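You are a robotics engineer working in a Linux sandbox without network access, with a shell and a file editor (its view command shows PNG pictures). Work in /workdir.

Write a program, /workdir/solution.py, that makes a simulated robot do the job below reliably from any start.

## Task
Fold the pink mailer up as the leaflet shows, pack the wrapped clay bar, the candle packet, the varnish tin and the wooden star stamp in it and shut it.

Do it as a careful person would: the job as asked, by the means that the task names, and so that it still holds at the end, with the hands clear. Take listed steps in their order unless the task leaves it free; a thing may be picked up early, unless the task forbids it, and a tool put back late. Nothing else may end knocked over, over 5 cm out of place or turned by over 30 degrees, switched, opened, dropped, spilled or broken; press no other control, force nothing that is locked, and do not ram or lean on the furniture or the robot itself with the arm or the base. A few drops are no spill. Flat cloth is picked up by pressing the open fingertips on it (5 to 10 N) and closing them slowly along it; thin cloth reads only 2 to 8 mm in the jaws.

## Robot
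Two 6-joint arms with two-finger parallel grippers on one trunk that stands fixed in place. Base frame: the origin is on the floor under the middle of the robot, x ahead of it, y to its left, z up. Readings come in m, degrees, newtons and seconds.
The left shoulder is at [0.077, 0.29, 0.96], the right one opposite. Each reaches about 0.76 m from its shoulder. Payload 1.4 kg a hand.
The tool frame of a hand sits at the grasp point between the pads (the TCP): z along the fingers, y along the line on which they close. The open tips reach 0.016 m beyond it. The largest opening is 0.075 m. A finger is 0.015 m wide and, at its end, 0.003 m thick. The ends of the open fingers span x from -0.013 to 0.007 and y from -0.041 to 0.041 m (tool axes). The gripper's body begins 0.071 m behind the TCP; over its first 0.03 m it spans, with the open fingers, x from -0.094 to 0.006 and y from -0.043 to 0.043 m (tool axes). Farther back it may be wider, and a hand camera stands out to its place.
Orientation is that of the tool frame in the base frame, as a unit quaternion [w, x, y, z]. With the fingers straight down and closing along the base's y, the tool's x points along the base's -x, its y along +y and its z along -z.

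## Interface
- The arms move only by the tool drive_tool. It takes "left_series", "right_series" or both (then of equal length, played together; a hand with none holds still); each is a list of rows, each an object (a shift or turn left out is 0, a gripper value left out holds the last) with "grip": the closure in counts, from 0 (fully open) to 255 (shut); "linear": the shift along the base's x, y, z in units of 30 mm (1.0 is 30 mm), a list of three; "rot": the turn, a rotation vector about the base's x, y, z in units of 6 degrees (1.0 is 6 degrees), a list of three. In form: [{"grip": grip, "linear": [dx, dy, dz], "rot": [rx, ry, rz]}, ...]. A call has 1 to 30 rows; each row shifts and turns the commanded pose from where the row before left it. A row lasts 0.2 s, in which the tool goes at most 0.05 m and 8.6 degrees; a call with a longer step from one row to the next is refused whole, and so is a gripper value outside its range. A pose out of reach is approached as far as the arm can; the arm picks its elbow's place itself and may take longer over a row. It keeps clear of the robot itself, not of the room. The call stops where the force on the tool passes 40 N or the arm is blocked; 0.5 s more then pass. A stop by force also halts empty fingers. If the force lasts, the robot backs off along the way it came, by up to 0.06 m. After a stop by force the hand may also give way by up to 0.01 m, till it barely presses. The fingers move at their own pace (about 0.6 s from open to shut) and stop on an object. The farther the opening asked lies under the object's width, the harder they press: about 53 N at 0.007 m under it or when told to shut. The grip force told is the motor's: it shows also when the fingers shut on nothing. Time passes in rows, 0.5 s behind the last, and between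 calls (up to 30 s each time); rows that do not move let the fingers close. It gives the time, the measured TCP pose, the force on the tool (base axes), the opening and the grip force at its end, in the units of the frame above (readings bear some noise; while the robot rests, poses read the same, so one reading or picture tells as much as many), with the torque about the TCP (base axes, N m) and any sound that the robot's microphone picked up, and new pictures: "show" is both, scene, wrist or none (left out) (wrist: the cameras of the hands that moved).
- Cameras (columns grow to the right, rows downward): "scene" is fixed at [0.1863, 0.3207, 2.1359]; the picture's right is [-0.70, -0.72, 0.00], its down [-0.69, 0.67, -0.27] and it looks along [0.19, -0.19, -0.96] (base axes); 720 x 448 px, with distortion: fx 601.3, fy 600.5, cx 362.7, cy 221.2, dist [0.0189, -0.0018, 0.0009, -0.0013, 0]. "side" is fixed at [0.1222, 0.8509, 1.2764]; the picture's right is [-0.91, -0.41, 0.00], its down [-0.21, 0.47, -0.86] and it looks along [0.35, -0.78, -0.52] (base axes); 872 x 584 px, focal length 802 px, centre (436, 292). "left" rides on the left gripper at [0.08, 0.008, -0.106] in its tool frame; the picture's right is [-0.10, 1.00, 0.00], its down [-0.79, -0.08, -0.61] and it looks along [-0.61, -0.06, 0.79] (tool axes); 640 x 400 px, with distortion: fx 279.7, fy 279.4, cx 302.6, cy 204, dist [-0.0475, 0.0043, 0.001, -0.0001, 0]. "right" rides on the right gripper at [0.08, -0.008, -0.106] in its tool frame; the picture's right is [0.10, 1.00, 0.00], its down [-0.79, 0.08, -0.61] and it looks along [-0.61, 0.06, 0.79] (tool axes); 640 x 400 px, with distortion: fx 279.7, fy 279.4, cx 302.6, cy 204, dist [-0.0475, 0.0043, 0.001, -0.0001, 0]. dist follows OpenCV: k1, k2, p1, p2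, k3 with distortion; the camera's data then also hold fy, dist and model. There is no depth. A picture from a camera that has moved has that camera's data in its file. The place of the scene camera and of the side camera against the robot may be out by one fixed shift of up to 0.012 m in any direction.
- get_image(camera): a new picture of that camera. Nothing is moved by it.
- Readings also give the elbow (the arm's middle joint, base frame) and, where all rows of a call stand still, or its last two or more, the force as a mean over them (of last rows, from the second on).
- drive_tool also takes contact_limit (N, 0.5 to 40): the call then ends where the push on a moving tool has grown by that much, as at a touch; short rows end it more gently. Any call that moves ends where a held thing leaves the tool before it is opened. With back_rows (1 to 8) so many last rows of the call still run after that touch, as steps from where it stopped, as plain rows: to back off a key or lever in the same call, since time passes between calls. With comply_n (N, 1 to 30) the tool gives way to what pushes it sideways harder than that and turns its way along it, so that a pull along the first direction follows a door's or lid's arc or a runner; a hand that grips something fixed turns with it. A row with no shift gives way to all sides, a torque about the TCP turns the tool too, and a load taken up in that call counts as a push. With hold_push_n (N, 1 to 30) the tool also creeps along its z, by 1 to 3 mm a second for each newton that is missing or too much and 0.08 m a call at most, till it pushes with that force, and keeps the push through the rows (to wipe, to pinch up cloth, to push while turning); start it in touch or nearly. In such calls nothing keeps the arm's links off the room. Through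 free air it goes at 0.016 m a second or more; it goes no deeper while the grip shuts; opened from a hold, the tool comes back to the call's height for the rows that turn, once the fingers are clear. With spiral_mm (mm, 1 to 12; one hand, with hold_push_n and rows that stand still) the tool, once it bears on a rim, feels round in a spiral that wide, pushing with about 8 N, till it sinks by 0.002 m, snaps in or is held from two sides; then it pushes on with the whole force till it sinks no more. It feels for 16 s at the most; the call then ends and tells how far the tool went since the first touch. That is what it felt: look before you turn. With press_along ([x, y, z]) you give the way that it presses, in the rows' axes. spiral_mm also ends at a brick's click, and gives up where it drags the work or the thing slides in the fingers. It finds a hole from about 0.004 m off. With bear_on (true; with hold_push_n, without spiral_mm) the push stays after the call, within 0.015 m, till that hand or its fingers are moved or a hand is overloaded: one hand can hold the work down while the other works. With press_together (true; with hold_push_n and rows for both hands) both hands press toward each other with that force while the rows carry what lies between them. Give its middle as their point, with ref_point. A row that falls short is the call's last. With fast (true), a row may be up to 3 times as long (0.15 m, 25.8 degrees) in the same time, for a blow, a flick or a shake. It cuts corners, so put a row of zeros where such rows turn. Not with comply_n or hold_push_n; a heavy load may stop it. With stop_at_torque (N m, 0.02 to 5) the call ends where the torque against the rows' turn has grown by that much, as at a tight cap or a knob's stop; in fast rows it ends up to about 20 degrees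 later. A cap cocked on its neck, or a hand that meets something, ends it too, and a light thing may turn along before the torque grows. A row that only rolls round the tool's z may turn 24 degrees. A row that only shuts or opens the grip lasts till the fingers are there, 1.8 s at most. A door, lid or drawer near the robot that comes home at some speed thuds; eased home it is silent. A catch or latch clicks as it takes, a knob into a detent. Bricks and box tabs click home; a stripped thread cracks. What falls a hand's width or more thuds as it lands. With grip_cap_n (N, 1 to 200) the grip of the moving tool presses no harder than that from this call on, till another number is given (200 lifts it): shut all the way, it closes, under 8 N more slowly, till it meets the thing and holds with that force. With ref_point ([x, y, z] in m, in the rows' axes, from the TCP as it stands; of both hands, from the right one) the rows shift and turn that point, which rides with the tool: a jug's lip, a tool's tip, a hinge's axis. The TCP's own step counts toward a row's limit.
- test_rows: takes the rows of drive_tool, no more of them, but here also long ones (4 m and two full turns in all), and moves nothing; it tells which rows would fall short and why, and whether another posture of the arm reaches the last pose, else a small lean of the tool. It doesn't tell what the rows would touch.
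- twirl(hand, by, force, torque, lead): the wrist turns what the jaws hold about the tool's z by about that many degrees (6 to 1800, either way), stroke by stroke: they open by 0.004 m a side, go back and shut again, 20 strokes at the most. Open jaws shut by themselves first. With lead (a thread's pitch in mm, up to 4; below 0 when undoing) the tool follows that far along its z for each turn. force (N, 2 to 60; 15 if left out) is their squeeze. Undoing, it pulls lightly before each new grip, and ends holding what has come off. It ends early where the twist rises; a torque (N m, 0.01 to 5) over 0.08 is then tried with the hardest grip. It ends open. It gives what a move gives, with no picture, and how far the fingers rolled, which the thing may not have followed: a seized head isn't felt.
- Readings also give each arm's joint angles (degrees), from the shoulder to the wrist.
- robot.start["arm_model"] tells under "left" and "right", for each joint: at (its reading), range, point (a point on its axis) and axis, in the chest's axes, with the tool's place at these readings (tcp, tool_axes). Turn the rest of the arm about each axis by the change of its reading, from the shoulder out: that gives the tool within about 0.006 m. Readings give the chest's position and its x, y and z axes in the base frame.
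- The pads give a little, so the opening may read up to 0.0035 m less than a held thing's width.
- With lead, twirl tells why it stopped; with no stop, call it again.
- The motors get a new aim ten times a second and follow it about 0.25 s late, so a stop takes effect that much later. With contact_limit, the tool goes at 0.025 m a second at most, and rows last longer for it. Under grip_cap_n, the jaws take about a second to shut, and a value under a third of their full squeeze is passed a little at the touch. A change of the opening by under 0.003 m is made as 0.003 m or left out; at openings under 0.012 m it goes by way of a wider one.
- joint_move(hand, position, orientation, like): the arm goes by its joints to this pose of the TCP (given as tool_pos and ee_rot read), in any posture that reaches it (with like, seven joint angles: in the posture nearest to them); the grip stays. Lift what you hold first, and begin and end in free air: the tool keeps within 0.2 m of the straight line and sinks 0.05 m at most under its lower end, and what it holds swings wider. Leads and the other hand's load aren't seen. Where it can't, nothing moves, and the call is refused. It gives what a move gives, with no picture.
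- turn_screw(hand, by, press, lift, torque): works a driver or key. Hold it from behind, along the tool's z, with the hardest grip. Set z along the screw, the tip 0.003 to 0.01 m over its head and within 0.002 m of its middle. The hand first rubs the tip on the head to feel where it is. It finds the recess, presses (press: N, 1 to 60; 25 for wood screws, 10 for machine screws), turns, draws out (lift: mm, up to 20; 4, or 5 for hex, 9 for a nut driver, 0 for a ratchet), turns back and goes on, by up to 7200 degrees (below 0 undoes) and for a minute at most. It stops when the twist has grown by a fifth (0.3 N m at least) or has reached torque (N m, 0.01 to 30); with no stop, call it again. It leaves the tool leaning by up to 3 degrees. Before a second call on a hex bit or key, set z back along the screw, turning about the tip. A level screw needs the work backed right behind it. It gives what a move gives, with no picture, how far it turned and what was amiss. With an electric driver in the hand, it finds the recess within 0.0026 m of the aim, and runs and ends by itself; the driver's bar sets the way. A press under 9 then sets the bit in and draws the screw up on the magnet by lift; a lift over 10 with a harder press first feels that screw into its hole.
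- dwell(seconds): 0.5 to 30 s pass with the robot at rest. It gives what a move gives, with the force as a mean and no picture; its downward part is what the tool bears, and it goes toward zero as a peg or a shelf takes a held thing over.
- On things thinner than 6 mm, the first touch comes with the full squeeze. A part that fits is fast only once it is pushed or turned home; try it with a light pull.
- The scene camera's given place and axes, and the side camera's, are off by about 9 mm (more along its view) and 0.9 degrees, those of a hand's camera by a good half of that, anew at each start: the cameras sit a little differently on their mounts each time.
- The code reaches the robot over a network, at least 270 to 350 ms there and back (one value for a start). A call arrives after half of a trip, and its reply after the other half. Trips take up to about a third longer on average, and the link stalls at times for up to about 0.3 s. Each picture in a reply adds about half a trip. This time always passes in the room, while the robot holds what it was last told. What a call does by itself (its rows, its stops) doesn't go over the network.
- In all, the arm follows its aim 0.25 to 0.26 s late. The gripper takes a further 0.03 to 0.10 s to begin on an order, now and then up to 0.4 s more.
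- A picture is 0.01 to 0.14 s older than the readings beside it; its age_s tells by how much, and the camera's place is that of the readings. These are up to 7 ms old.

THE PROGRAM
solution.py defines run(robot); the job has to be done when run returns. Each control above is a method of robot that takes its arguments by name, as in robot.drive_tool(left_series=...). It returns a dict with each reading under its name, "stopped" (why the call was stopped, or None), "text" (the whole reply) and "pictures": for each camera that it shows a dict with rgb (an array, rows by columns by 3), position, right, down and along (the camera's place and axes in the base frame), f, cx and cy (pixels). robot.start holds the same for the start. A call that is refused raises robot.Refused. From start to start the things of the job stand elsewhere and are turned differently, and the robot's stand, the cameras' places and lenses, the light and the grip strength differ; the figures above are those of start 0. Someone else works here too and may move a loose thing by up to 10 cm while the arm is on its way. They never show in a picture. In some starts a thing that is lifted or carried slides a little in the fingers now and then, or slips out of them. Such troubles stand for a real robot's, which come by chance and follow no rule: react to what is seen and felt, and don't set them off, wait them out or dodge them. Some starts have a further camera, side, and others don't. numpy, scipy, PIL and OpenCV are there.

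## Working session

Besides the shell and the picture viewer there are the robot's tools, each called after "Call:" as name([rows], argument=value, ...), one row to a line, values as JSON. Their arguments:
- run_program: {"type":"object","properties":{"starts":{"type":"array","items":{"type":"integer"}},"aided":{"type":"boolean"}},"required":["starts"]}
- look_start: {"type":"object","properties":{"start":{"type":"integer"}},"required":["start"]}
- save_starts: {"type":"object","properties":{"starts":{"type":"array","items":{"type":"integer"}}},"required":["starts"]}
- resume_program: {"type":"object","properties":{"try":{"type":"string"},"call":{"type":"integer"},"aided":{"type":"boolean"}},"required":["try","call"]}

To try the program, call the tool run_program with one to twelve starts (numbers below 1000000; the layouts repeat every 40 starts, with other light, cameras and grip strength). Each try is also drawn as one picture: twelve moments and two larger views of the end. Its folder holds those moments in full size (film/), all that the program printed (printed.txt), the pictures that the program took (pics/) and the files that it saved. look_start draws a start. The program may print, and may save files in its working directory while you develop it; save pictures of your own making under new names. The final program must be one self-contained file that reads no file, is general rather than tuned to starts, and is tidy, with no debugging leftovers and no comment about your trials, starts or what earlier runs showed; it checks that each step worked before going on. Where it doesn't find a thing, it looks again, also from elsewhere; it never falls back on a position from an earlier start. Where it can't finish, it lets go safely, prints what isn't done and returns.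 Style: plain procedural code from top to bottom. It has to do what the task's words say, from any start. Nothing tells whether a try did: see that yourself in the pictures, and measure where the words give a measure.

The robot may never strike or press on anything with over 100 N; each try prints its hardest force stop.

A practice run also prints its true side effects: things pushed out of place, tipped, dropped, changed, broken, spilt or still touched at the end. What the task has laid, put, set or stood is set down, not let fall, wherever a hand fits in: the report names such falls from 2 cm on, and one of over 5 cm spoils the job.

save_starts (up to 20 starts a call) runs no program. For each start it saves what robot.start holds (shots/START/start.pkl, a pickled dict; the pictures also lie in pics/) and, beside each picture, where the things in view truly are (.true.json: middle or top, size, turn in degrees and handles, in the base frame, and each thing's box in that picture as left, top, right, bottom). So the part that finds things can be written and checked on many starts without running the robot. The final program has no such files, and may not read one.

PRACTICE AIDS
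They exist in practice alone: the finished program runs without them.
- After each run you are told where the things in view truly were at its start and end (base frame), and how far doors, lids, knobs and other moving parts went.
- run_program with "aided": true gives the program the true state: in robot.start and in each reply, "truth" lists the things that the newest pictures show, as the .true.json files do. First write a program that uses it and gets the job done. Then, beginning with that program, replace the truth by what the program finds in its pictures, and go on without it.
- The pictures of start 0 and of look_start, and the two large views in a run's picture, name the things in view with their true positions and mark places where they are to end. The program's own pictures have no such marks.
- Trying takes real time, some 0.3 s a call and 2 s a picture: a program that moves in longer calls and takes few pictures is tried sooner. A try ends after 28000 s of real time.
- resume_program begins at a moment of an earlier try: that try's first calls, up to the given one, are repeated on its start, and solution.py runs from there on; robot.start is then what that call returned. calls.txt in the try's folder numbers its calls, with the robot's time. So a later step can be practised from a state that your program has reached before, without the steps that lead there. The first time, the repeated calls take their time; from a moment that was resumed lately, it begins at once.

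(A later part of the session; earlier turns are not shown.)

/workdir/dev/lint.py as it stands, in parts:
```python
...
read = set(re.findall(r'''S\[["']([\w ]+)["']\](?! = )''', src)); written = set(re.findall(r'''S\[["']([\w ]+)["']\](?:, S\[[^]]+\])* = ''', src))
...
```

```bash
cd /workdir; cat src/d_fold.py | head -330
```

```text
# ---------------------------------------------------------------- handling the card

CORNER = np.array([6.0, 0.0, 0.0])      # the corner of the shut fingertips that leads when they are pitched


def work_with(hand):
    """The steps are written for the left hand; for the right one the mailer's frame is mirrored."""
    S["mirror"] = SIDE[hand]
    return hand, other(hand)


def at(x, y, z):
    return placed(S["box"], [S["mirror"] * x, y, z])


def along(x, y, z):
    return about_z(S["box"][2]) @ np.array([S["mirror"] * x, y, z], float)


def facing(heading, pitch=0.0, roll=0.0):
    return attitude(S["box"][2] + 90 + S["mirror"] * (heading - 90), pitch, S["mirror"] * roll)


def leaning(outward, lean, pitch, away=(1, 0, 0)):
    """Jaws across a crease, the heels pointing away along it, the hand leaning outward from it."""
    lengthwise = np.cross(outward, UP)
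    return turn(-lean * lengthwise) @ attitude(bearing(np.sign(lengthwise @ away) * lengthwise), pitch)


def touch(point, axes, push=(0, 0, 0), part=CORNER, width=0.0, **manner):
    """A waypoint that brings a given part of the fingertips to a point."""
    return to(np.asarray(point, float) - axes @ part, axes, width, push, **manner)


def fold(name):
    return S["folds"].get(name, 0.0)


def crease_torque(angle, length):
    """N mm that it takes to bend a fresh crease of this length so far."""
    return length / 186 * min(8 * angle, 70 + 2.2 * angle)


def ray(outward, angle):
    """The direction of a flap that has been raised by an angle, and the way that its end then moves."""
    c, s = np.cos(np.radians(angle)), np.sin(np.radians(angle))
    return c * outward + s * UP, c * UP - s * outward


def pinch(hand, what, way=None):
    drive(hand, way or to(width=0), rest=4)
    rep('pinch ' + what, hand)
    insist(0.9 < opening(hand) < 9, "the jaws have missed the " + what)


def let_go(hand):
    tip = tip_meant(hand)[0]
    drive(hand, [to(tip, push=-3 * UP), to(tip + 8 * UP), to(tip + 80 * UP)], step=20)


# ---------------------------------------------------------------- bringing the blank to where both hands can work

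def short_of_leaflet(box):
    """This pose of the mailer, or one so much nearer that it keeps clear of the leaflet."""
    points = (mailer_points(box, S["folds"]) - placed(S["leaflet"], [0, 0, 0])) @ about_z(S["leaflet"][2])
    room = (0.45 * points[:, 2] - points[:, 0])[np.abs(points[:, 1]) < 225].min(initial=500)
    return box + [min(0, room - 16), 0, 0]


def change_to(goal, start=None):
    start = S["box"] if start is None else start
    return np.r_[goal[:2] - start[:2], wrap(goal[2] - start[2])]


def poses_between(start, change, count):
    return [start] + [short_of_leaflet(start + k * change) for k in np.linspace(0, 1, count)[1:]]


def station(room=165):
    """Where most of the work is done, with the lid away from the robot and at least so much room to the leaflet."""
    x, y, angle = S["leaflet"]
    return np.array([min(max(425, S["edge"] + 85), x + y * np.tan(np.radians(angle)) - room), 0.0, -90.0])


def plan_room():
    """Choose where the long walls are raised, with the lid toward the nearer hand, and chart the room that the work needs."""
    S["first"] = "left" if abs(wrap(S["box"][2])) < 90 else "right"
    S["sideways"] = short_of_leaflet(np.array([max(440, S["edge"] + 105), -65.0 * SIDE[S["first"]], 90.0 - 90 * SIDE[S["first"]]]))
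    # Where the leaflet leaves little room, the hands take the blank further out and work more upright.
    S["cramped"] = np.clip((420 - S["sideways"][0]) / 85, 0, 1)
    S["beyond"] = 52 * S["cramped"]
    swept = poses_between(S["box"], change_to(S["sideways"]), 9) + poses_between(S["sideways"], change_to(station(190), S["sideways"]), 9)
    needed = np.any([footprint(box, 25) for box in swept], 0).astype(np.uint8)
    cv2.rectangle(needed, *cells(placed(station(190), [(-300, -170, 0), (300, 160, 0)])).tolist(), 1, -1)
    S["out of the way"] = cv2.distanceTransform(1 - needed, cv2.DIST_L2, 5) * GRID


PRESS_SPOTS = np.array([(side * x, y, CARD) for side in (1, -1) for x, y in (
    (195, 30), (195, -30), (170, 0), (125, 35), (125, -35), (118, 85), (118, -85), (110, 180), (60, 200), (50, 250),
    (0, 250), (60, 140), (60, -90), (30, -90), (70, 0))])


def at_ease(hand, path):
    """The most upright attitude in which the arm reaches all along a path near the table."""
    way = max(path - S[hand]["point"][0], key=lambda v: np.linalg.norm(v[:2]))
    return attitude(bearing(way), max(8.0, (np.linalg.norm(way[:2]) - 410) / 4.5))


def pressing_pair(poses):
    """Two spots far apart on the blank that the hands can press on all along its way, as their paths; or None."""
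    paths = np.array([placed(box, PRESS_SPOTS) for box in poses]).swapaxes(0, 1)
    usable = {}
    for hand in HANDS:
        around = (cKDTree(S["fixtures"]), np.zeros((1, 4)))
        usable[hand] = [path for path in paths if path[:, 0].min() > S["edge"] + 25 and at_ease(hand, path)[2, 2] < -0.72
                        and all(is_free(hand, touch(point + 2 * UP, at_ease(hand, path)), around) for point in path[::3])]
    pair = max(product(*usable.values()), key=lambda ab: (ab[0] - ab[1])[:, 1].min(), default=None)
    return pair if pair and (pair[0] - pair[1])[:, 1].min() > 110 else None


def slide_blank(goal):
    """Press on the blank with both hands and carry it toward a pose, by one stroke."""
    change = change_to(goal)
    change /= np.ceil(max(abs(change[2]) / 65, 0.01))
    for share in ([1, 1, 1], [0.5, 0.5, 0.5], [0.5, 0.5, 0], [0.25, 0.25, 0.25]):
        poses = poses_between(S["box"], change * share, 7)
        pair = pressing_pair(poses)
        if pair:
            break
    insist(pair, "the hands cannot both reach the blank")
    ways = {}
    for hand, path in zip(HANDS, pair):
        axes = at_ease(hand, path)
        drag = [2.6 * unit(b - a + 1e-6) - 7 * UP for a, b in zip(path, path[1:])]
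        ways[hand] = ([touch(path[0] + 60 * UP, axes, free=True), touch(path[0] + 8 * UP, axes), touch(path[0], axes, -UP, step=2.5),
                       touch(path[0], axes, -7 * UP), touch(path[0], axes, drag[0])]
                      + [touch(p, axes, f) for p, f in zip(path[1:], drag)]
                      + [touch(path[-1], axes, -4 * UP), touch(path[-1] + 6 * UP, axes), touch(path[-1] + 70 * UP, axes)])
    if clearances(S["left"], joints_for(S["left"], ways["left"][0]["tip"], ways["left"][0]["axes"])[0], 0, surroundings("left"))[1] < 20:
        stand_aside("right")
    move(**ways, step=14)
    S["box"] = S["box"] + 0.85 * (poses[-1] - S["box"])


# ---------------------------------------------------------------- the front and back walls

def hold_down(hand, spot, axes):
    drive(hand, [touch(spot + 80 * UP, axes, free=True), touch(spot + 8 * UP, axes), touch(spot, axes, -UP, step=2.5),
                 touch(spot, axes, -18 * UP)], step=20)


def scoop(hand, edge, outward, width=50.0):
    """Get a finger under the cut edge of a long flat flap; gives the means to place that finger, or None.

    One corner of the pad lifts the edge by friction. The finger then rocks about that corner till its
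    other corner hangs below the card, leans back and slips in."""
    lengthwise = np.cross(outward, UP)
    side = np.sign(lengthwise[0])

    def finger(point, pitch, lean, push=(0, 0, 0), skew=0.0, **manner):
        axes = turn(-lean * lengthwise) @ attitude(bearing(side * lengthwise) - side * skew, pitch)
        return touch(point, axes, push, np.array([-7.0, side * width / 2, 0.0]), width, **manner)
    start, press = edge + 8 * outward, -4 * outward
    drive(hand, [finger(start + 40 * UP, -2, 10, skew=16, free=True), finger(start + 8 * UP, -2, 10, skew=16),
                 finger(start, -2, 10, -UP, 16, step=2), finger(edge - outward, -2, 10, press - UP, 16, step=1.5),
                 finger(edge - outward, -2, 10, press - 7 * UP, 16)])
    edge = edge + (np.clip(astray(hand) @ outward, -5, 5) - 1) * outward
    rep('seat', hand)
    top = edge + 24 * UP - 1.5 * outward
    drive(hand, [finger(edge + UP, -2, 10, press, 16, step=0.7), finger(top, -2, 7, press, 16, step=5),
                 finger(top, 32, 7, press, 16), finger(top + UP, 32, 22, press)], swing=4)
    rep('top', hand, pic='scene')
    if astray(hand) @ outward < -10:
        drive(hand, finger(top + 25 * outward + 20 * UP, 32, 22))
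        return None
    drive(hand, [finger(top + 2 * UP, 32, 45, press / 2), finger(top - 12 * outward + 12 * UP, 32, 50, press / 4, step=5)], swing=5)
    return finger


def astride(hinge, outward, angle, reach, pitch, width, **manner):
    """A waypoint for the jaws on either side of a flap that stands at an angle."""
    return to(hinge + reach * ray(outward, angle)[0], leaning(outward, 90 - angle, pitch), width, **manner)


def by_lid(wall, lid, torque=0.0, press=0.0, width=0.0, depth=66.0, **manner):
    """A waypoint for the jaws on tuck and lid, which then bend the back wall like a rod.

    wall and lid are their angles to the table, torque is what the wall's crease takes."""
    out = along(0, 1, 0)
    (radial, onward), rod = ray(out, wall), (162 - depth) * ray(out, lid)[0]
    own = np.sign(lid - wall) * crease_torque(abs(lid - wall), 164)
    force = (torque - own) / 59 * onward - press * radial
    return to(at(S["beyond"], 56.5, 1.5) + 59 * radial + rod, leaning(out, 90 - lid, 28), width,
              np.r_[force, np.cross(force, rod) + own * np.cross(out, UP)], **manner)


def front_pitch():
    return 35 - 5 * S["cramped"]


def by_front(hand, angle, torque=0.0, press=0.0, width=0.0, lift=0.0, aside=False, **manner):
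    """A waypoint for the jaws on the front wall: to bend it, or aside toward the hand's own end of it to hold the box.

    There the hand is steeper while its camera has to clear a loose side flap."""
    flap = fold(hand + " wall")
    way, pitch = (S["beyond"], front_pitch()) if not aside else (50, 19) if flap < 25 else (58, 22) if flap < 70 else (50, 36)
    out, hinge = along(0, -1, 0), placed(S["box"], [-SIDE[hand] * way, -56.5, 1.5 + lift])
    return to(hinge + 14 * ray(out, angle)[0], leaning(out, 90 - angle, pitch, hinge - S[hand]["point"][0]), width,
              np.r_[-press * UP, torque * np.cross(out, UP)], **manner)


def take_lid(hand):
    """Get the jaws round the end of the lid, off the table or where it already stands up."""
    out, wall, lid = along(0, 1, 0), fold("back"), fold("back") + fold("lid")
    if 59 * ray(out, wall)[0][2] + 162 * ray(out, lid)[0][2] > 28:
        end = by_lid(wall, lid, depth=0)["tip"]
        drive(hand, [astride(end, out, max(lid, 36), 50, 28, 70, free=True), astride(end, out, max(lid, 36), -25, 28, 70)], step=15)
        wall, lid = max(wall, 28), max(lid, 42)
    else:
        middle = 1.4 * S["beyond"] - 30
        finger = next(filter(None, (scoop(hand, at(middle + x, 277.4, -0.5), out) for x in (0, 12, -12))), None)
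        insist(finger, "the finger does not get under the lid")
        drive(hand, [finger(at(middle, 56.5, 1.5) + 200 * ray(out, a)[0], 32, 52, 0.7 * ray(out, a)[1]) for a in (15, 25)], step=15)
        wall, lid = 28, 42
    drive(hand, [by_lid(wall, lid, 60, width=50, depth=30), by_lid(wall, lid, 60, width=50)], step=15)
    pinch(hand, "lid", by_lid(wall + 2, lid, 120))


def raise_front(hand, helper):
    """With its back wall set, the blank tilts on the lid; the helper takes the front wall and bends it well past square."""
    back, out = at(S["beyond"], 56.5, 1.5), along(0, 1, 0)
    drive(helper, astride(back, -out, 24, 215, front_pitch(), 60, free=True))
    drive(hand, by_lid(22, 22, -30, 1), swing=5, rest=1)
    rep('tilt', hand, pic='scene')
    drive(helper, astride(back, -out, 24, 127, front_pitch(), 60), step=20)
    pinch(helper, "front wall")
    move(**{hand: [by_lid(30, 23), by_lid(37, 22, 0, 1), by_lid(39, 19, 0, 1)],
            helper: [by_front(helper, 45, 120, lift=28), by_front(helper, 60, 190, lift=5), by_front(helper, 70, 220, 4, step=3)]}, step=15)


def raise_long_walls():
    """The creases spring back, so each wall is bent far beyond square."""
    hand, helper = work_with(S["first"])
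    if fold("front") > 72 and fold("back") > 66:
        return
    if fold("front") < 25:
        hold_down(helper, at(20, -25, CARD), facing(0, 15, 25))
        take_lid(hand)
        drive(hand, [by_lid(a, a - 5, crease_torque(a, 186), 3) for a in (50, 75, 100)], swing=5, rest=1)
        rep('back', hand, helper, pic='scene')
        drive(hand, [by_lid(75, 75, 150, 3), by_lid(55, 55, 0, 1)], swing=5)
        let_go(helper)
        S["folds"].update(back=55.0, lid=0.0)
        raise_front(hand, helper)
    else:
        hold_by_front(helper, fold("front"), False)
        shift_box(S["sideways"], helper)
        take_lid(hand)
        drive(hand, by_lid(39, 19, 0, 1), swing=5)
    drive(helper, [by_front(helper, a, crease_torque(a, 186) + 35 * max(0, a - 132), np.interp(a, [110, 143], [7, 11]))
                   for a in (110, 135, 143)], swing=5, rest=2)
    rep('front', hand, helper, pic='scene')
    drive(helper, [by_front(helper, 110, 150, 7), by_front(helper, 80, 0, 8)], swing=5)
    drive(hand, [by_lid(*stage) for stage in ((65, 55, 120, 3), (90, 68, 240, 6), (112, 76, 300, 8), (130, 80, 330, 9), (146, 82, 720, 10))],
          step=10, swing=5, rest=2)
    rep('back', hand, helper, pic='scene')
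    drive(hand, [by_lid(138, 84, 330, 5), by_lid(125, 84, 200, 4), by_lid(105, 86, 100, 3), by_lid(88, 88, 0, 1)], step=10, swing=5)
    move(**{hand: to(width=40), helper: to(width=40)}, rest=2)
    move(**{hand: by_lid(86, 76, width=40, depth=-25), helper: by_front(helper, 80, width=40, lift=80)})
    S["holder"] = None
    S["folds"].update(front=78.0, back=70.0, lid=-26.0, tuck=0.0)
    stand_aside(hand)
    inspect(helper, "back", "lid", "front")
    insist(min(fold("front"), fold("back")) > 60, "the front and back walls do not stand")
    S["folds"].update(back=67.0, lid=-27.0)


# ---------------------------------------------------------------- holding and shifting the box

def take_hold(hand):
    """Note how the box lies in a hand that has gripped it."""
    tip, axes = tip_now(hand)
    S["hold"] = (hand, axes.T @ (placed(S["box"], [0, 0, 0]) - tip), axes.T @ about_z(S["box"][2])[:, 0])


def follow_hold():
    hand, middle, right = S["hold"]
    tip, axes = tip_now(hand)
    S["box"] = np.r_[(tip + axes @ middle)[:2], bearing(axes @ right)]


def square_to(hand, outward, middle):
    """A panel lies flat between the jaws: correct the box's turn, and its place so that the panel's middle fits."""
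    tip, axes = tip_now(hand)
    normal = axes[:, 1] * np.sign(axes[:, 1] @ outward)
    level = unit(normal * [1, 1, 0])
    shift = normal @ (tip - middle) / (normal @ level)
    S["box"] = S["box"] + np.r_[shift * level[:2], wrap(bearing(level) - bearing(outward))]


def release(lean=0.0, aside=0.0):
    """Take the holding hand off the front wall; as it rises, it leans away and goes to its own side by so much."""
    hand, S["holder"] = S["holder"], None
    if hand:
        tip, axes = tip_meant(hand)
        drive(hand, to(tip), rest=1)
        drive(hand, to(width=38), rest=2)
        right = about_z(S["box"][2])[:, 0]
        drive(hand, [to(tip + 14 * UP, turn(lean * right) @ axes), to(tip + 100 * UP - aside * SIDE[hand] * right)])


def hold_by_front(hand, angle, aside=True):
    if S["holder"] != hand:
        if S["holder"]:
            stand_aside(hand)
        release()
        if not is_free(hand, by_front(hand, angle, width=56, lift=10, aside=aside), surroundings(hand), -50):
            stand_aside(other(hand))
        drive(hand, by_front(hand, angle - 4, width=56, lift=110, aside=aside, free=True))
        check_unmoved()
        drive(hand, by_front(hand, angle - 2, width=56, lift=10, aside=aside))
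        pinch(hand, "front wall", by_front(hand, angle, lift=10, aside=aside))
        square_to(hand, along(0, -1, 0), at(0, -56.5, 1.5))
        S["holder"] = hand
    drive(hand, by_front(hand, angle, 0, 12, lift=10, aside=aside), rest=1)
    take_hold(hand)
    S["folds"]["front"] = angle
```

```bash
cd /workdir; cat src/d_fold.py | tail -n +331; cat src/e_lid.py
```

```text
def shift_box(goal, holder):
    """Slide the box to a pose by the hand that holds it."""
    change, push = change_to(goal), S[holder]["push"]
    if np.abs(change / [8, 8, 3]).max() > 1:
        drive(holder, to(), rest=1)
        take_hold(holder)
        tip, axes = tip_meant(holder)
        held = (tip - at(0, 0, 0)) @ about_z(S["box"][2])
        drive(holder, [to(placed(box, held), about_z(box[2] - S["box"][2]) @ axes) for box in poses_between(S["box"], change, 7)[1:]],
              step=15, swing=5, rest=2)
        follow_hold()
        drive(holder, to(push=push), rest=1)


def hold_at_station(holder, angle, room=165):
    """Take the box by its front wall and bring it to its station; a quarter turn takes one hand after the other."""
    change = change_to(station(room))
    if abs(change[2]) > 55:
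        nearer = "left" if change[2] > 0 else "right"
        hold_by_front(nearer, angle)
        shift_box(S["box"] + change * (0.55 + 0.2 * S["cramped"]), nearer)
        release()
    if abs(change[2]) > 20:
        stand_aside(other(holder))
    hold_by_front(holder, angle)
    shift_box(station(room), holder)


# ---------------------------------------------------------------- the ears and side walls

def fold_ear(hand, end):
    """Push the left ear of the front (-1) or back (1) wall round, till it springs back to square."""
    out = along(-1, 0, 0)

    def tip(angle, force=0.0, off=6.0, reach=37.0):
        upward, inward = ray(along(0, end, 0), np.interp(angle, [70, 150], [64, 54]) if end > 0 else 80)
        hinge = at(-90, 56.5 * end, 1.5) + 25 * upward
        c, s = np.cos(np.radians(angle)), np.sin(np.radians(angle))
        radial, onward = c * out + s * inward, c * inward - s * out
        axes = leaning(out, np.interp(angle, [0, 150], [38, 28]), np.interp(angle, [0, 150], [20 - 16 * S["cramped"] * (end < 0), 18 + 18 * end]))
        return to(hinge + reach * radial - off * onward, axes, 0, force * onward)
    start = tip(0, off=36, reach=42)
    drive(hand, [to(start["tip"] + 50 * out + 90 * UP, start["axes"], 0, free=True), to(start["tip"] + 30 * out + 15 * UP), start])
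    drive(hand, [tip(a, crease_torque(a, 55) / 38) for a in (0, 20, 40, 60, 80, 100, 120, 135, 148, 158)], step=8, rest=1)
    rep('ear', hand, pic='scene')
    drive(hand, [tip(130, 1.3), tip(112, 0.7), tip(90), tip(80, off=18)], step=12)
    drive(hand, to(tip_meant(hand)[0] + 90 * UP + 30 * out))


def nudge_back_wall(hand):
    """Push the back wall upright again, near its left corner."""
    axes = leaning(along(-1, 0, 0), 66, 22)
    drive(hand, [to(at(-190, 96, 100), axes, 0, free=True), to(at(-130, 96, 45)), to(at(-76, 96, 28)),
                 to(at(-76, 65, 30), push=along(0, -4, 0), step=6)], rest=1)
    rep('nudge', hand, pic='scene')
    drive(hand, [to(at(-76, 90, 30), step=5), to(at(-130, 96, 45)), to(at(-190, 96, 100))])
    S["folds"]["back"] = 67.0


def beside(way, height, push=(0, 0), **manner):
    """A waypoint for the shut fingers, so far outside the foot of the left wall and so high."""
    out = along(-1, 0, 0)
    return to(at(-93.3 - way, 0, height), leaning(out, np.interp(way, [105, 150], [60, 48]), 20), 0, push[1] * UP - push[0] * out, **manner)


def raise_side(hand, holder):
    """The holder tilts the box, so that a finger gets under the left flap and can push it upright."""
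    crease, pivot = np.cross(along(-1, 0, 0), UP), at(93.3, 0, 0)
    (grip, level), push, tilt = tip_meant(holder), S[holder]["push"], turn(9 * crease)
    drive(hand, beside(170, 70, free=True))
    move(**{hand: beside(160, 16), holder: to(pivot + tilt @ (grip - pivot), tilt @ level, push=-2 * UP)}, step=15, swing=3, rest=1)
    drive(hand, beside(105, 18), step=12)
    move(**{hand: [beside(92, 50), beside(84, 58, (0.5, 1))], holder: [to(grip, level, push=-2 * UP), to(grip, push=push)]}, step=8)
    drive(hand, [beside(62, 76, (1, 1)), beside(35, 88, (1.5, 0.5)), beside(0, 92, (2, 0))], step=12, rest=1)
    rep('raised', hand, holder, pic='scene')
    drive(hand, [beside(45, 80), beside(90, 55), beside(135, 60), beside(150, 165)], step=20)
    follow_hold()


def fold_ears(side):
    """Turn in both ears of a side, and give its flap a first bend so that it clears them later."""
    hand, holder = work_with(side)
    ears, wall = [side + " front ear", side + " back ear"], side + " wall"
    hold_at_station(holder, 80, 190)
    inspect(hand)
    for end, ear in zip((-1, 1), ears):
        if fold(ear) < 60:
            fold_ear(hand, end)
            S["folds"].update({ear: 90.0, "back": 54.0} if end > 0 else {ear: 90.0})
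    if fold(wall) < 25:
        nudge_back_wall(hand)
        raise_side(hand, holder)
        S["folds"][wall] = 42.0
    inspect(hand, wall, *ears)
    insist(min(map(fold, ears)) > 60 and fold(wall) > 25, "the " + side + " ears and flap have not stayed")


def grip_lightly(hand, force):
    """Grip hard, and ease the grip to one in which the card can slide; where it does not ease, grip anew."""
    for again in range(3):
        if again:
            drive(hand, to(width=opening(hand) + 6), rest=3, grip_cap_n=200)
        drive(hand, to(width=0), rest=4, grip_cap_n=200)
        drive(hand, to(), rest=6, grip_cap_n=force - again)
        rep(f'light g{squeeze(hand)}', hand)
        if squeeze(hand) < force + 8 or opening(hand) < 1.2:
            return


def clamp_ears(hand):
    """Take both ears of a side in one light pinch and draw them down to the floor.

    The back ear goes along, and with it the back wall comes upright; the pads slide on the front ear."""
    axes, height = leaning(along(-1, 0, 0), 0, 46), max(17, 8.4 + 0.92 * (87 - fold("back"))) + S["draw"]
    way = np.interp(fold("back"), [58, 67], [20, 16])
    drive(hand, [to(at(-90, way, 155), axes, 40, free=True), to(at(-92, way, 46), step=20)], rest=1)
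    drive(hand, to(at(-92, way, height + 6.5)), step=5, rest=2, grip_cap_n=200)
    drive(hand, to(at(-91, way, height) - astray(hand) * [0.5, 0.5, 1]), step=3, rest=2)
    drive(hand, to(width=14), rest=2)
    grip_lightly(hand, 11)
    insist(1.8 < opening(hand) < 7, "the jaws have missed the ears")
    for push in (5, 8, 12, 16, 20, 24):
        drive(hand, to(at(-90, 7, 4), push=-push * UP, step=3), rest=1)
        if tip_now(hand)[0][2] < TABLE + 10.5 - 0.17 * push:
            drive(hand, to(push=-push * UP), rest=3, grip_cap_n=200)
            drive(hand, to(push=-12 * UP), rest=1)
            rep(f'firm {push} g{squeeze(hand)}', hand, pic='scene')
            return
    raise Setback("the ears do not come level")


def astride_side(outer, inner, push=(0, 0), **manner):
    """A waypoint for both fingertips, each given by its way inward from the left wall's foot and its height."""
    out, span, middle = along(-1, 0, 0), np.subtract(inner, outer), np.add(inner, outer) / 2
    return to(at(middle[0] - 93.3, 0, middle[1]), leaning(out, bearing(span), 20), np.linalg.norm(span),
              push[1] * UP - push[0] * out, **manner)


def roll_over(hand):
    """Raise the left wall and roll its inner half over the ears."""
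    drive(hand, [beside(150, 165, free=True), beside(150, 25), beside(85, 25)], step=20)
    for stage in ([((-90, 22), (-70, 65), (0.5, 1))],
                  [((-60, 20), (-32, 80), (1, 0.5)), ((-28, 28), (4, 94), (1.5, 0))],
                  [((-12, 30), (26, 94), (2, -1)), ((-2, 32), (42, 87), (2, -2))],
                  [((-2, 40), (47, 76), (1.5, -3)), ((-2, 44), (47, 63), (1, -3))],
                  [((-2, 44), (47, 52), (0, -3)), ((-2, 38), (45, 38), (0, -3))]):
        drive(hand, [astride_side(*jaws) for jaws in stage], step=5, swing=4, rest=2)
    rep('over', hand, pic='scene')


def squeeze_home(hand):
    """Squeeze the inner wall home, and draw its tabs down into their slots with a light grip; tells whether they clicked."""
    drive(hand, astride_side((-2, 25), (39, 25), (0, -1.5)), step=5)
    S["heard"] = []
    for down in (3, 6, 9):
        drive(hand, [astride_side((-2, z), (way, z), (0, -down)) for way, z in ((31, 21), (22, 18))], step=5, rest=2)
        rep('roll', hand, pic='scene')
        drive(hand, astride_side((3, 18), (3.01, 18), (0, -down)), rest=4)
        rep('shut', hand, pic='scene')
        if opening(hand) < 11:
            break
    insist(5 < opening(hand) < 11, "the inner wall does not come home")
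    grip_lightly(hand, 9)
    slide = [astride_side((3, z), (3.01, z), (0, -force)) for z, force in ((15, 6), (13, 10), (11, 15), (9, 20), (9, 20), (14, 0))]
    drive(hand, slide, step=2, rest=2)
    rep(f'slide g{squeeze(hand)}', hand, pic='scene')
    drive(hand, astride_side((-10, 14), (17, 14)), rest=2, grip_cap_n=200)
    return bool(S["heard"])


def seat_side(hand):
    drive(hand, [astride_side((-10, 95), (17, 95)), to(at(-89, 0, 90), facing(0, 0, 28), 0), to(at(-89, 0, 70)),
                 to(at(-89, 0, 63), step=2), to(at(-89, 0, 61), push=-20 * UP)], rest=2)
    rep('seat', hand, pic='scene')
    let_go(hand)


def straddle_side(hand):
    """Come down with the jaws on either side of the left wall, which stands rolled."""
    drive(hand, to(at(-90, 0, 95), leaning(along(-1, 0, 0), 0, 20), 36, free=True))
    check_unmoved()
    drive(hand, to(at(-90, 0, 35)))


def hold_by_side(holder):
    work_with(holder)
    straddle_side(holder)
    drive(holder, to(width=0), rest=3)
    insist(5 < opening(holder) < 12, "the jaws have missed the side wall")
    square_to(holder, along(-1, 0, 0), at(-90, 0, 1.5))
    drive(holder, to(push=-12 * UP), rest=1)


def hold_by_ears(holder):
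    """Hold the front and back walls upright, by the ears on the holder's side."""
    hold_at_station(other(holder), 88)
    inspect(holder)
    work_with(holder)
    clamp_ears(holder)
    release(aside=45)
    S["folds"].update(front=88.0, back=86.0)


def lock_side(side):
    """Roll a side wall home. It closes only over ears that lie level, so the other hand sees to that from the far side."""
    hand, holder = side, other(side)
    parts = side_parts(side)
    locked = dict.fromkeys([*parts, side + " front ear", side + " back ear", "front", "back"], 90.0)
    rolled, second = fold(parts[0]) > 75 and fold(parts[2]) > 60, fold(holder + " inner") > 60
    if second:
        hold_by_side(holder)
    else:
        hold_by_ears(holder)
    if second or rolled:
        inspect(hand)
    else:
        inspect(hand, "back", "lid", seek=False)
        rep(f'back {fold("back"):.1f}')
        if abs(fold("back") - 85.5) > 3.2:
            S["draw"] += np.clip(0.7 * (85.5 - fold("back")), -3, 3)
            raise Setback("the back wall is not held upright")
    work_with(hand)
    S["folds"].update({part: fold(part) for part in parts})
    if rolled:
        straddle_side(hand)
    else:
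        roll_over(hand)
    if not squeeze_home(hand):
        squeeze_home(hand)
    S["folds"].update(locked)
    seat_side(hand)
    stand_aside(hand)
    tip = tip_meant(holder)[0]
    drive(holder, to(tip), rest=1)
    drive(holder, to(width=30), rest=2)
    drive(holder, to(tip + 145 * UP))
    stand_aside(holder)
    inspect(hand, *parts)
    insist(min(map(fold, parts)) > 60, "the " + side + " wall has sprung open")
    S["folds"].update(locked)


# ---------------------------------------------------------------- the lid

UPRIGHT = 5.0       # the lid's lean while its wings are folded


def lid_lean():
    return fold("back") + fold("lid") - 90


def on_lid(lid, x, way, ahead=0.0):
    """A point so far along the lid from its hinge, and so far ahead of its inner face."""
    radial, onward = ray(along(0, 1, 0), 90 + lid)
    return at(x, 57.5, 60.5) + way * radial + ahead * onward


def by_tuck(lid, tuck, torque=0.0, own=0.0, press=0.0, width=0.0, x=-40.0, reach=20.0, **manner):
    """A waypoint for the jaws on the tuck flap; torque and own are what the lid's crease and its own take."""
    back = along(0, 1, 0)
    radial, onward = ray(back, 90 + lid)
    rod, force = reach * ray(back, 90 + lid + tuck)[0], (torque - own) / 109.5 * onward - press * radial
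    return to(on_lid(lid, x, 109.5) + rod, leaning(back, -lid - tuck, 55, along(1, 0, 0)), width,
              np.r_[force, np.cross(force, rod) + own * np.cross(back, UP)], **manner)


def bend_tuck(hand):
    """Pinch the tuck flap on the lid that leans back, bend it well past square and raise the lid with it."""
    lid, tuck = lid_lean(), fold("tuck")
    if tuck < 35:
        drive(hand, [to(on_lid(lid, -190, 150), by_tuck(lid, 52)["axes"], OPEN, free=True),
                     to(on_lid(lid, -110, 135)), to(on_lid(lid, -40, 130))], step=15)
    else:
        drive(hand, [by_tuck(lid, tuck, width=40, x=-190, reach=32, free=True), by_tuck(lid, tuck, width=40, reach=32)], step=15)
    pinch(hand, "tuck flap", by_tuck(lid - 2, 54, -100, 150) if tuck < 35 else to(width=0))
    if tuck < 60:
        drive(hand, [by_tuck(-41, 91, -105, 205, 4), by_tuck(-44, 126, -125, 280, 4)], step=12, swing=5, rest=1)
        rep('tuck', hand, other(hand), pic='scene')
        drive(hand, by_tuck(-18, 82, 50, 50, 5, reach=28), step=12, swing=5)
    drive(hand, by_tuck(UPRIGHT, 68, 170, 0, 5, reach=34), step=12, swing=5, rest=1)
    rep('lid', hand, other(hand), pic='scene')
    S["folds"].update(lid=90 + UPRIGHT - fold("back"), tuck=68.0)


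def leave_tuck(hand):
    tip = tip_now(hand)[0]
    drive(hand, to(), rest=1)
    drive(hand, to(width=30), rest=2)
    drive(hand, [to(tip + along(-70, 0, 0)), to(tip + along(-150, 15, 15), by_tuck(UPRIGHT, 20)["axes"])])


def by_wing(beyond, ahead, width=70.0, push=(0, 0), **manner):
    """A waypoint for the leading finger's pad, so far beyond the wing's crease and so far ahead of the lid."""
    out, back, lid = along(-1, 0, 0), along(0, 1, 0), lid_lean()
    return to(on_lid(lid, -82 - beyond, 55, ahead - width / 2), leaning(back, -lid, 64, -out), width,
              push[0] * out + push[1] * ray(back, 90 + lid)[1], **manner)


def fold_wing(hand):
    """Push the left wing round with one finger and squeeze it against the lid, which the hand then holds."""
    drive(hand, [by_wing(100, -22, 20, free=True), by_wing(35, -22, 20)])
    more = np.zeros(3)
    for angle, width in ((8, 32), (30, 50), (52, 64), (75, 70), (98, 68), (118, 58), (135, 36)):
        c, s = np.cos(np.radians(angle)), np.sin(np.radians(angle))
        more = strive(hand, by_wing(35 * c + 2 * s, 35 * s - 3 * c - 1, width, crease_torque(angle, 90) / 35 * np.array([-s, c])), more)
        rep('wing', hand)
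    drive(hand, by_wing(-21, 3, 0), rest=3)
    rep('crimp', hand, other(hand), pic='scene')
    insist(3 < opening(hand) < 10, "the " + hand + " wing has slipped off the finger")
    drive(hand, to(push=np.r_[-6 * UP, 150 * np.cross(along(0, 1, 0), UP)]), rest=1)
    S["folds"][hand + " wing"] = 100.0


def leave_wing(hand):
    drive(hand, to())
    drive(hand, [by_wing(-21, 20, 36), by_wing(-6, 36, 56), by_wing(25, 36, 56), by_wing(100, 30, 56)], step=12)


def fold_lid_flaps():
    """The tuck flap comes first, as the folded wings would stop it; one hand always holds the lid for the other."""
    hand, helper = work_with("right")
    hold_at_station(helper, 89)
    inspect(hand, "lid", "tuck")
    bend_tuck(hand)
    follow_hold()
    release(15)
    inspect(helper, "lid")
    work_with(helper)
    fold_wing(helper)
    work_with(hand)
    leave_tuck(hand)
    square_to(helper, along(0, 1, 0), on_lid(lid_lean(), 0, 55, 1.5))
    take_hold(helper)
    rep('left tuck', hand, helper, pic='scene')
    fold_wing(hand)
    leave_wing(hand)
    work_with(helper)
    follow_hold()
    shift_box(station(190) + [-5, 0, 17], helper)
    rep('shifted', hand, helper, pic='scene')
    leave_wing(helper)
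    S["folds"]["lid"] = -4.0
    stand_aside(helper)
    inspect(hand, "lid", "tuck", "left wing", "right wing")
    insist(fold("tuck") > 50 and min(fold("left wing"), fold("right wing")) > 75, "the lid's flaps have not stayed folded")


def prop(hand):
    """Stand one fingertip on the table behind the box, with the other against its back wall."""
    axes = leaning(along(0, 1, 0), 21, 45, along(1, 0, 0))
    part, foot = CORNER + [0, np.sign(axes[:, 1] @ along(0, 1, 0)) * 35, 0], at(0, 124, 0)
    drive(hand, [touch(foot + along(-130, 10, 70), axes, part=part, width=66, free=True),
                 touch(foot + along(0, 20, 10), axes, part=part, width=66), touch(foot + 6 * UP, axes, part=part, width=66, step=5),
                 touch(foot, axes, -UP, part, 66, step=2.5), touch(foot, axes, -15 * UP, part, 66)], rest=1)
    rep('prop', hand, pic='scene')


def over_corner(lid, tuck, reach, spare=0.0, load=(0, 0)):
    """A waypoint with one fingertip so far down the tuck flap, and the other on the lid or so far off it."""
    back = along(0, 1, 0)
    onward, (flap, inward) = ray(back, 90 + lid)[1], ray(back, 90 + lid + tuck)
    corner = on_lid(lid, 0, 109.5)
    axes = leaning(back, np.interp(lid + tuck, [56, 84, 126, 160, 184], [-22, -7, -2, -12, -33]), 36, along(1, 0, 0))
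    across = axes[:, 1] * np.sign(axes[:, 1] @ back)
    front = corner + reach * flap - 2 * inward
    width = min(OPEN, (front - corner + 2 * onward) @ onward / -(across @ onward) + spare)
    return touch(front + across * width / 2, axes, load[0] * onward + load[1] * inward, width=width)


# The lid's lean, the tuck flap's angle, the gap behind the rear finger, and the forces on lid and flap.
CLOSING = [(8, 76, 20, 0, 1.5), (20, 84, 14, 0, 2), (34, 92, 8, 0, 3), (42, 102, 2, 0.5, 4), (48, 112, 0, 1.5, 5),
           (55, 113, 0, 2.5, 5.5), (62, 113, 0, 3.5, 5.5), (68, 113, 0, 4, 5.5)] + 3 * [(71, 113, 0, 4, 5.5)]


def guide_tuck_in(hand):
    """Bring the lid down with the tuck flap held back, till its end is inside the front wall; then press on the lid alone.

    A lid that is already half down gives way easily, so the finger then takes the flap near its end."""
    first, box, more = lid_lean(), S["box"], np.zeros(3)
    slack = np.clip((first - 5) / 35, 0, 1)
    start = over_corner(first, fold("tuck"), 23 + 19 * slack, 24)
    drive(hand, [to(start["tip"] + 40 * UP, start["axes"], start["width"], free=True), dict(start, step=8)])
    for lid, tuck, spare, down, inward in CLOSING:
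        # The box gives way till it bears on the prop.
        S["box"] = box + np.interp(lid, [34, 48], [0, 6.5]) * along(0, 1, 0)
        reach, early = np.interp(lid, [0, 34], [23, 31]), slack * np.interp(lid, [42, 62], [1, 0])
        way = over_corner(max(lid, first + 0.15 * (tuck - 70)), tuck, reach + early * (42 - reach), spare + 8 * early, (down - early, inward))
        more = strive(hand, way, more) * (lid > 30)
        rep(f'close {lid, tuck} {more}', hand, pic='scene')
        if lid > 70 and astray(hand)[2] < 3:
            break
    tip, axes = tip_now(hand)
    rear = np.sign(axes[:, 1] @ along(0, 1, 0)) * np.array([0, 0.5, 0])
    spot, width = tip + axes @ (CORNER + opening(hand) * rear), opening(hand)
    way = np.linalg.norm((spot - on_lid(0, 0, 0)) @ np.c_[along(0, 1, 0), UP])

    def pressing(lid, lean, wider, force):
        return touch(spot + on_lid(lid, 0, way) - on_lid(71, 0, way), leaning(along(0, 1, 0), lean, 36, along(1, 0, 0)),
                     -force * UP, CORNER + (width + wider) * rear, width + wider)
    for stage in ((71, -33, 0, 5.5), (71, -27, 4, 5.5), (72, -20, 9, 5.5), (75, -12, 14, 6), (82, -4, 20, 8), (90, 0, 24, 12)):
        drive(hand, pressing(*stage), step=4, swing=4, rest=1)
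        rep(f'press {stage}', hand, pic='scene')
    let_go(hand)
    rep('pressed', hand, pic='scene')


def press_lid(hand):
    axes = leaning(along(0, 1, 0), 0, 25, along(1, 0, 0))
    drive(hand, [touch(on_lid(90, 0, 96, -60), axes), touch(on_lid(90, 0, 96, -22), axes),
                 touch(on_lid(90, 0, 96, -2), axes, -4 * UP, step=3), touch(on_lid(90, 0, 96, 0), axes, -14 * UP)], rest=2)
    rep('home', hand, pic='scene')
    insist(tip_now(hand)[0][2] < TABLE + 67, "the lid does not go home")
    let_go(hand)


def shut_lid():
    if fold("lid") < 60:
        work_with("left")
        prop("left")
        work_with("right")
        guide_tuck_in("right")
        press_lid("right")
        let_go("left")
    else:
        work_with("right")
        drive("right", touch(on_lid(90, 0, 96, -80), leaning(along(0, 1, 0), 0, 25, along(1, 0, 0)), free=True))
        press_lid("right")
    S["folds"].update({"lid": 90.0, "tuck": 92.0})
    stand_aside("left")
    inspect("right", "lid", stances=LOW_VIEWS)
    insist(lid_lean() > 76, "the lid has not stayed shut")
```

```bash
cd /workdir; cat > dev/tidy.py <<'EOF'
import glob, re, ast
src = ''.join(open(f).read() for f in sorted(glob.glob('/workdir/src/*.py')))
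out = [l for l in src.split('\n') if not re.match(r"\s*(\w+ = )?(rep|note)\(", l)]
text = '\n'.join(out)
ast.parse(text)
assert not re.search(r"\b(rep|note)\(", text)
open('/workdir/solution.py', 'w').write(text)
print(len(out), 'lines')
EOF
cat dev/lint.py | head -30; sleep 120; cat tmp/b_ctx16.txt
```

```text
import ast, builtins, re, sys, inspect
src = open(sys.argv[1] if len(sys.argv) > 1 else '/workdir/solution.py').read(); tree = ast.parse(src)
top = set(dir(builtins))
for n in ast.walk(tree):
    if isinstance(n, (ast.Import, ast.ImportFrom)): top |= {(a.asname or a.name).split('.')[0] for a in n.names}
defs = {}
for n in tree.body:
    if isinstance(n, (ast.FunctionDef, ast.ClassDef)): top.add(n.name); defs.setdefault(n.name, n)
    else: top |= {m.id for m in ast.walk(n) if isinstance(m, ast.Name) and isinstance(m.ctx, ast.Store)}
used = set()
for n in tree.body:
    loc = {m.id for m in ast.walk(n) if isinstance(m, ast.Name) and isinstance(m.ctx, ast.Store)} | {m.arg for m in ast.walk(n) if isinstance(m, ast.arg)}
    loc |= {m.name for m in ast.walk(n) if isinstance(m, (ast.FunctionDef, ast.ExceptHandler)) and m is not n}
    loads = {m.id for m in ast.walk(n) if isinstance(m, ast.Name) and isinstance(m.ctx, ast.Load)}
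    used |= loads
    for x in loads - loc - top: print('undefined', x, 'in', getattr(n, 'name', n.lineno))
    if isinstance(n, ast.FunctionDef):
        for x in loc - loads - {'_'}: print('unused local', x, 'in', n.name)
        for x in loc & set(defs) : print('shadows', x, 'in', n.name)
        for c in ast.walk(n):
            if isinstance(c, ast.Call) and isinstance(c.func, ast.Name) and c.func.id in defs and c.func.id not in loc and isinstance(defs[c.func.id], ast.FunctionDef):
                a = defs[c.func.id].args; names = [p.arg for p in a.args]
                if any(isinstance(x, ast.Starred) for x in c.args) or any(k.arg is None for k in c.keywords): continue
                given = set(names[:len(c.args)]) | {k.arg for k in c.keywords}
                if len(c.args) > len(names) and not a.vararg or set(names[:len(names) - len(a.defaults)]) - given or (not a.kwarg and given - set(names) - {p.arg for p in a.kwonlyargs}):
                    print('bad call', c.func.id, 'line', c.lineno)
print('never used:', [x for x in top - set(dir(builtins)) - used])
read = set(re.findall(r'''S\[["']([\w ]+)["']\](?! = )''', src)); written = set(re.findall(r'''S\[["']([\w ]+)["']\](?:, S\[[^]]+\])* = ''', src))
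for m in re.finditer(r'S\.update\((.*?)\)\n', src, re.S): written |= set(re.findall(r'(\w+)=', m[1]))
print('keys read, never written:', read - written - {'left', 'right'}, 'written, never read:', written - read)
ctx16 161 dist [1.5 2.4 3.1 4.9] >4: 12 >6: 8 none 3 yaw [0.4 0.8] mean [-0.1 -0.4  0.1]
```

```bash
cd /workdir; cp -r src src_ctx16; python3 dev/tidy.py && python3 dev/lint.py
```

```text
2223 lines
unused local None in run
never used: ['run']
keys read, never written: set() written, never read: set()
```

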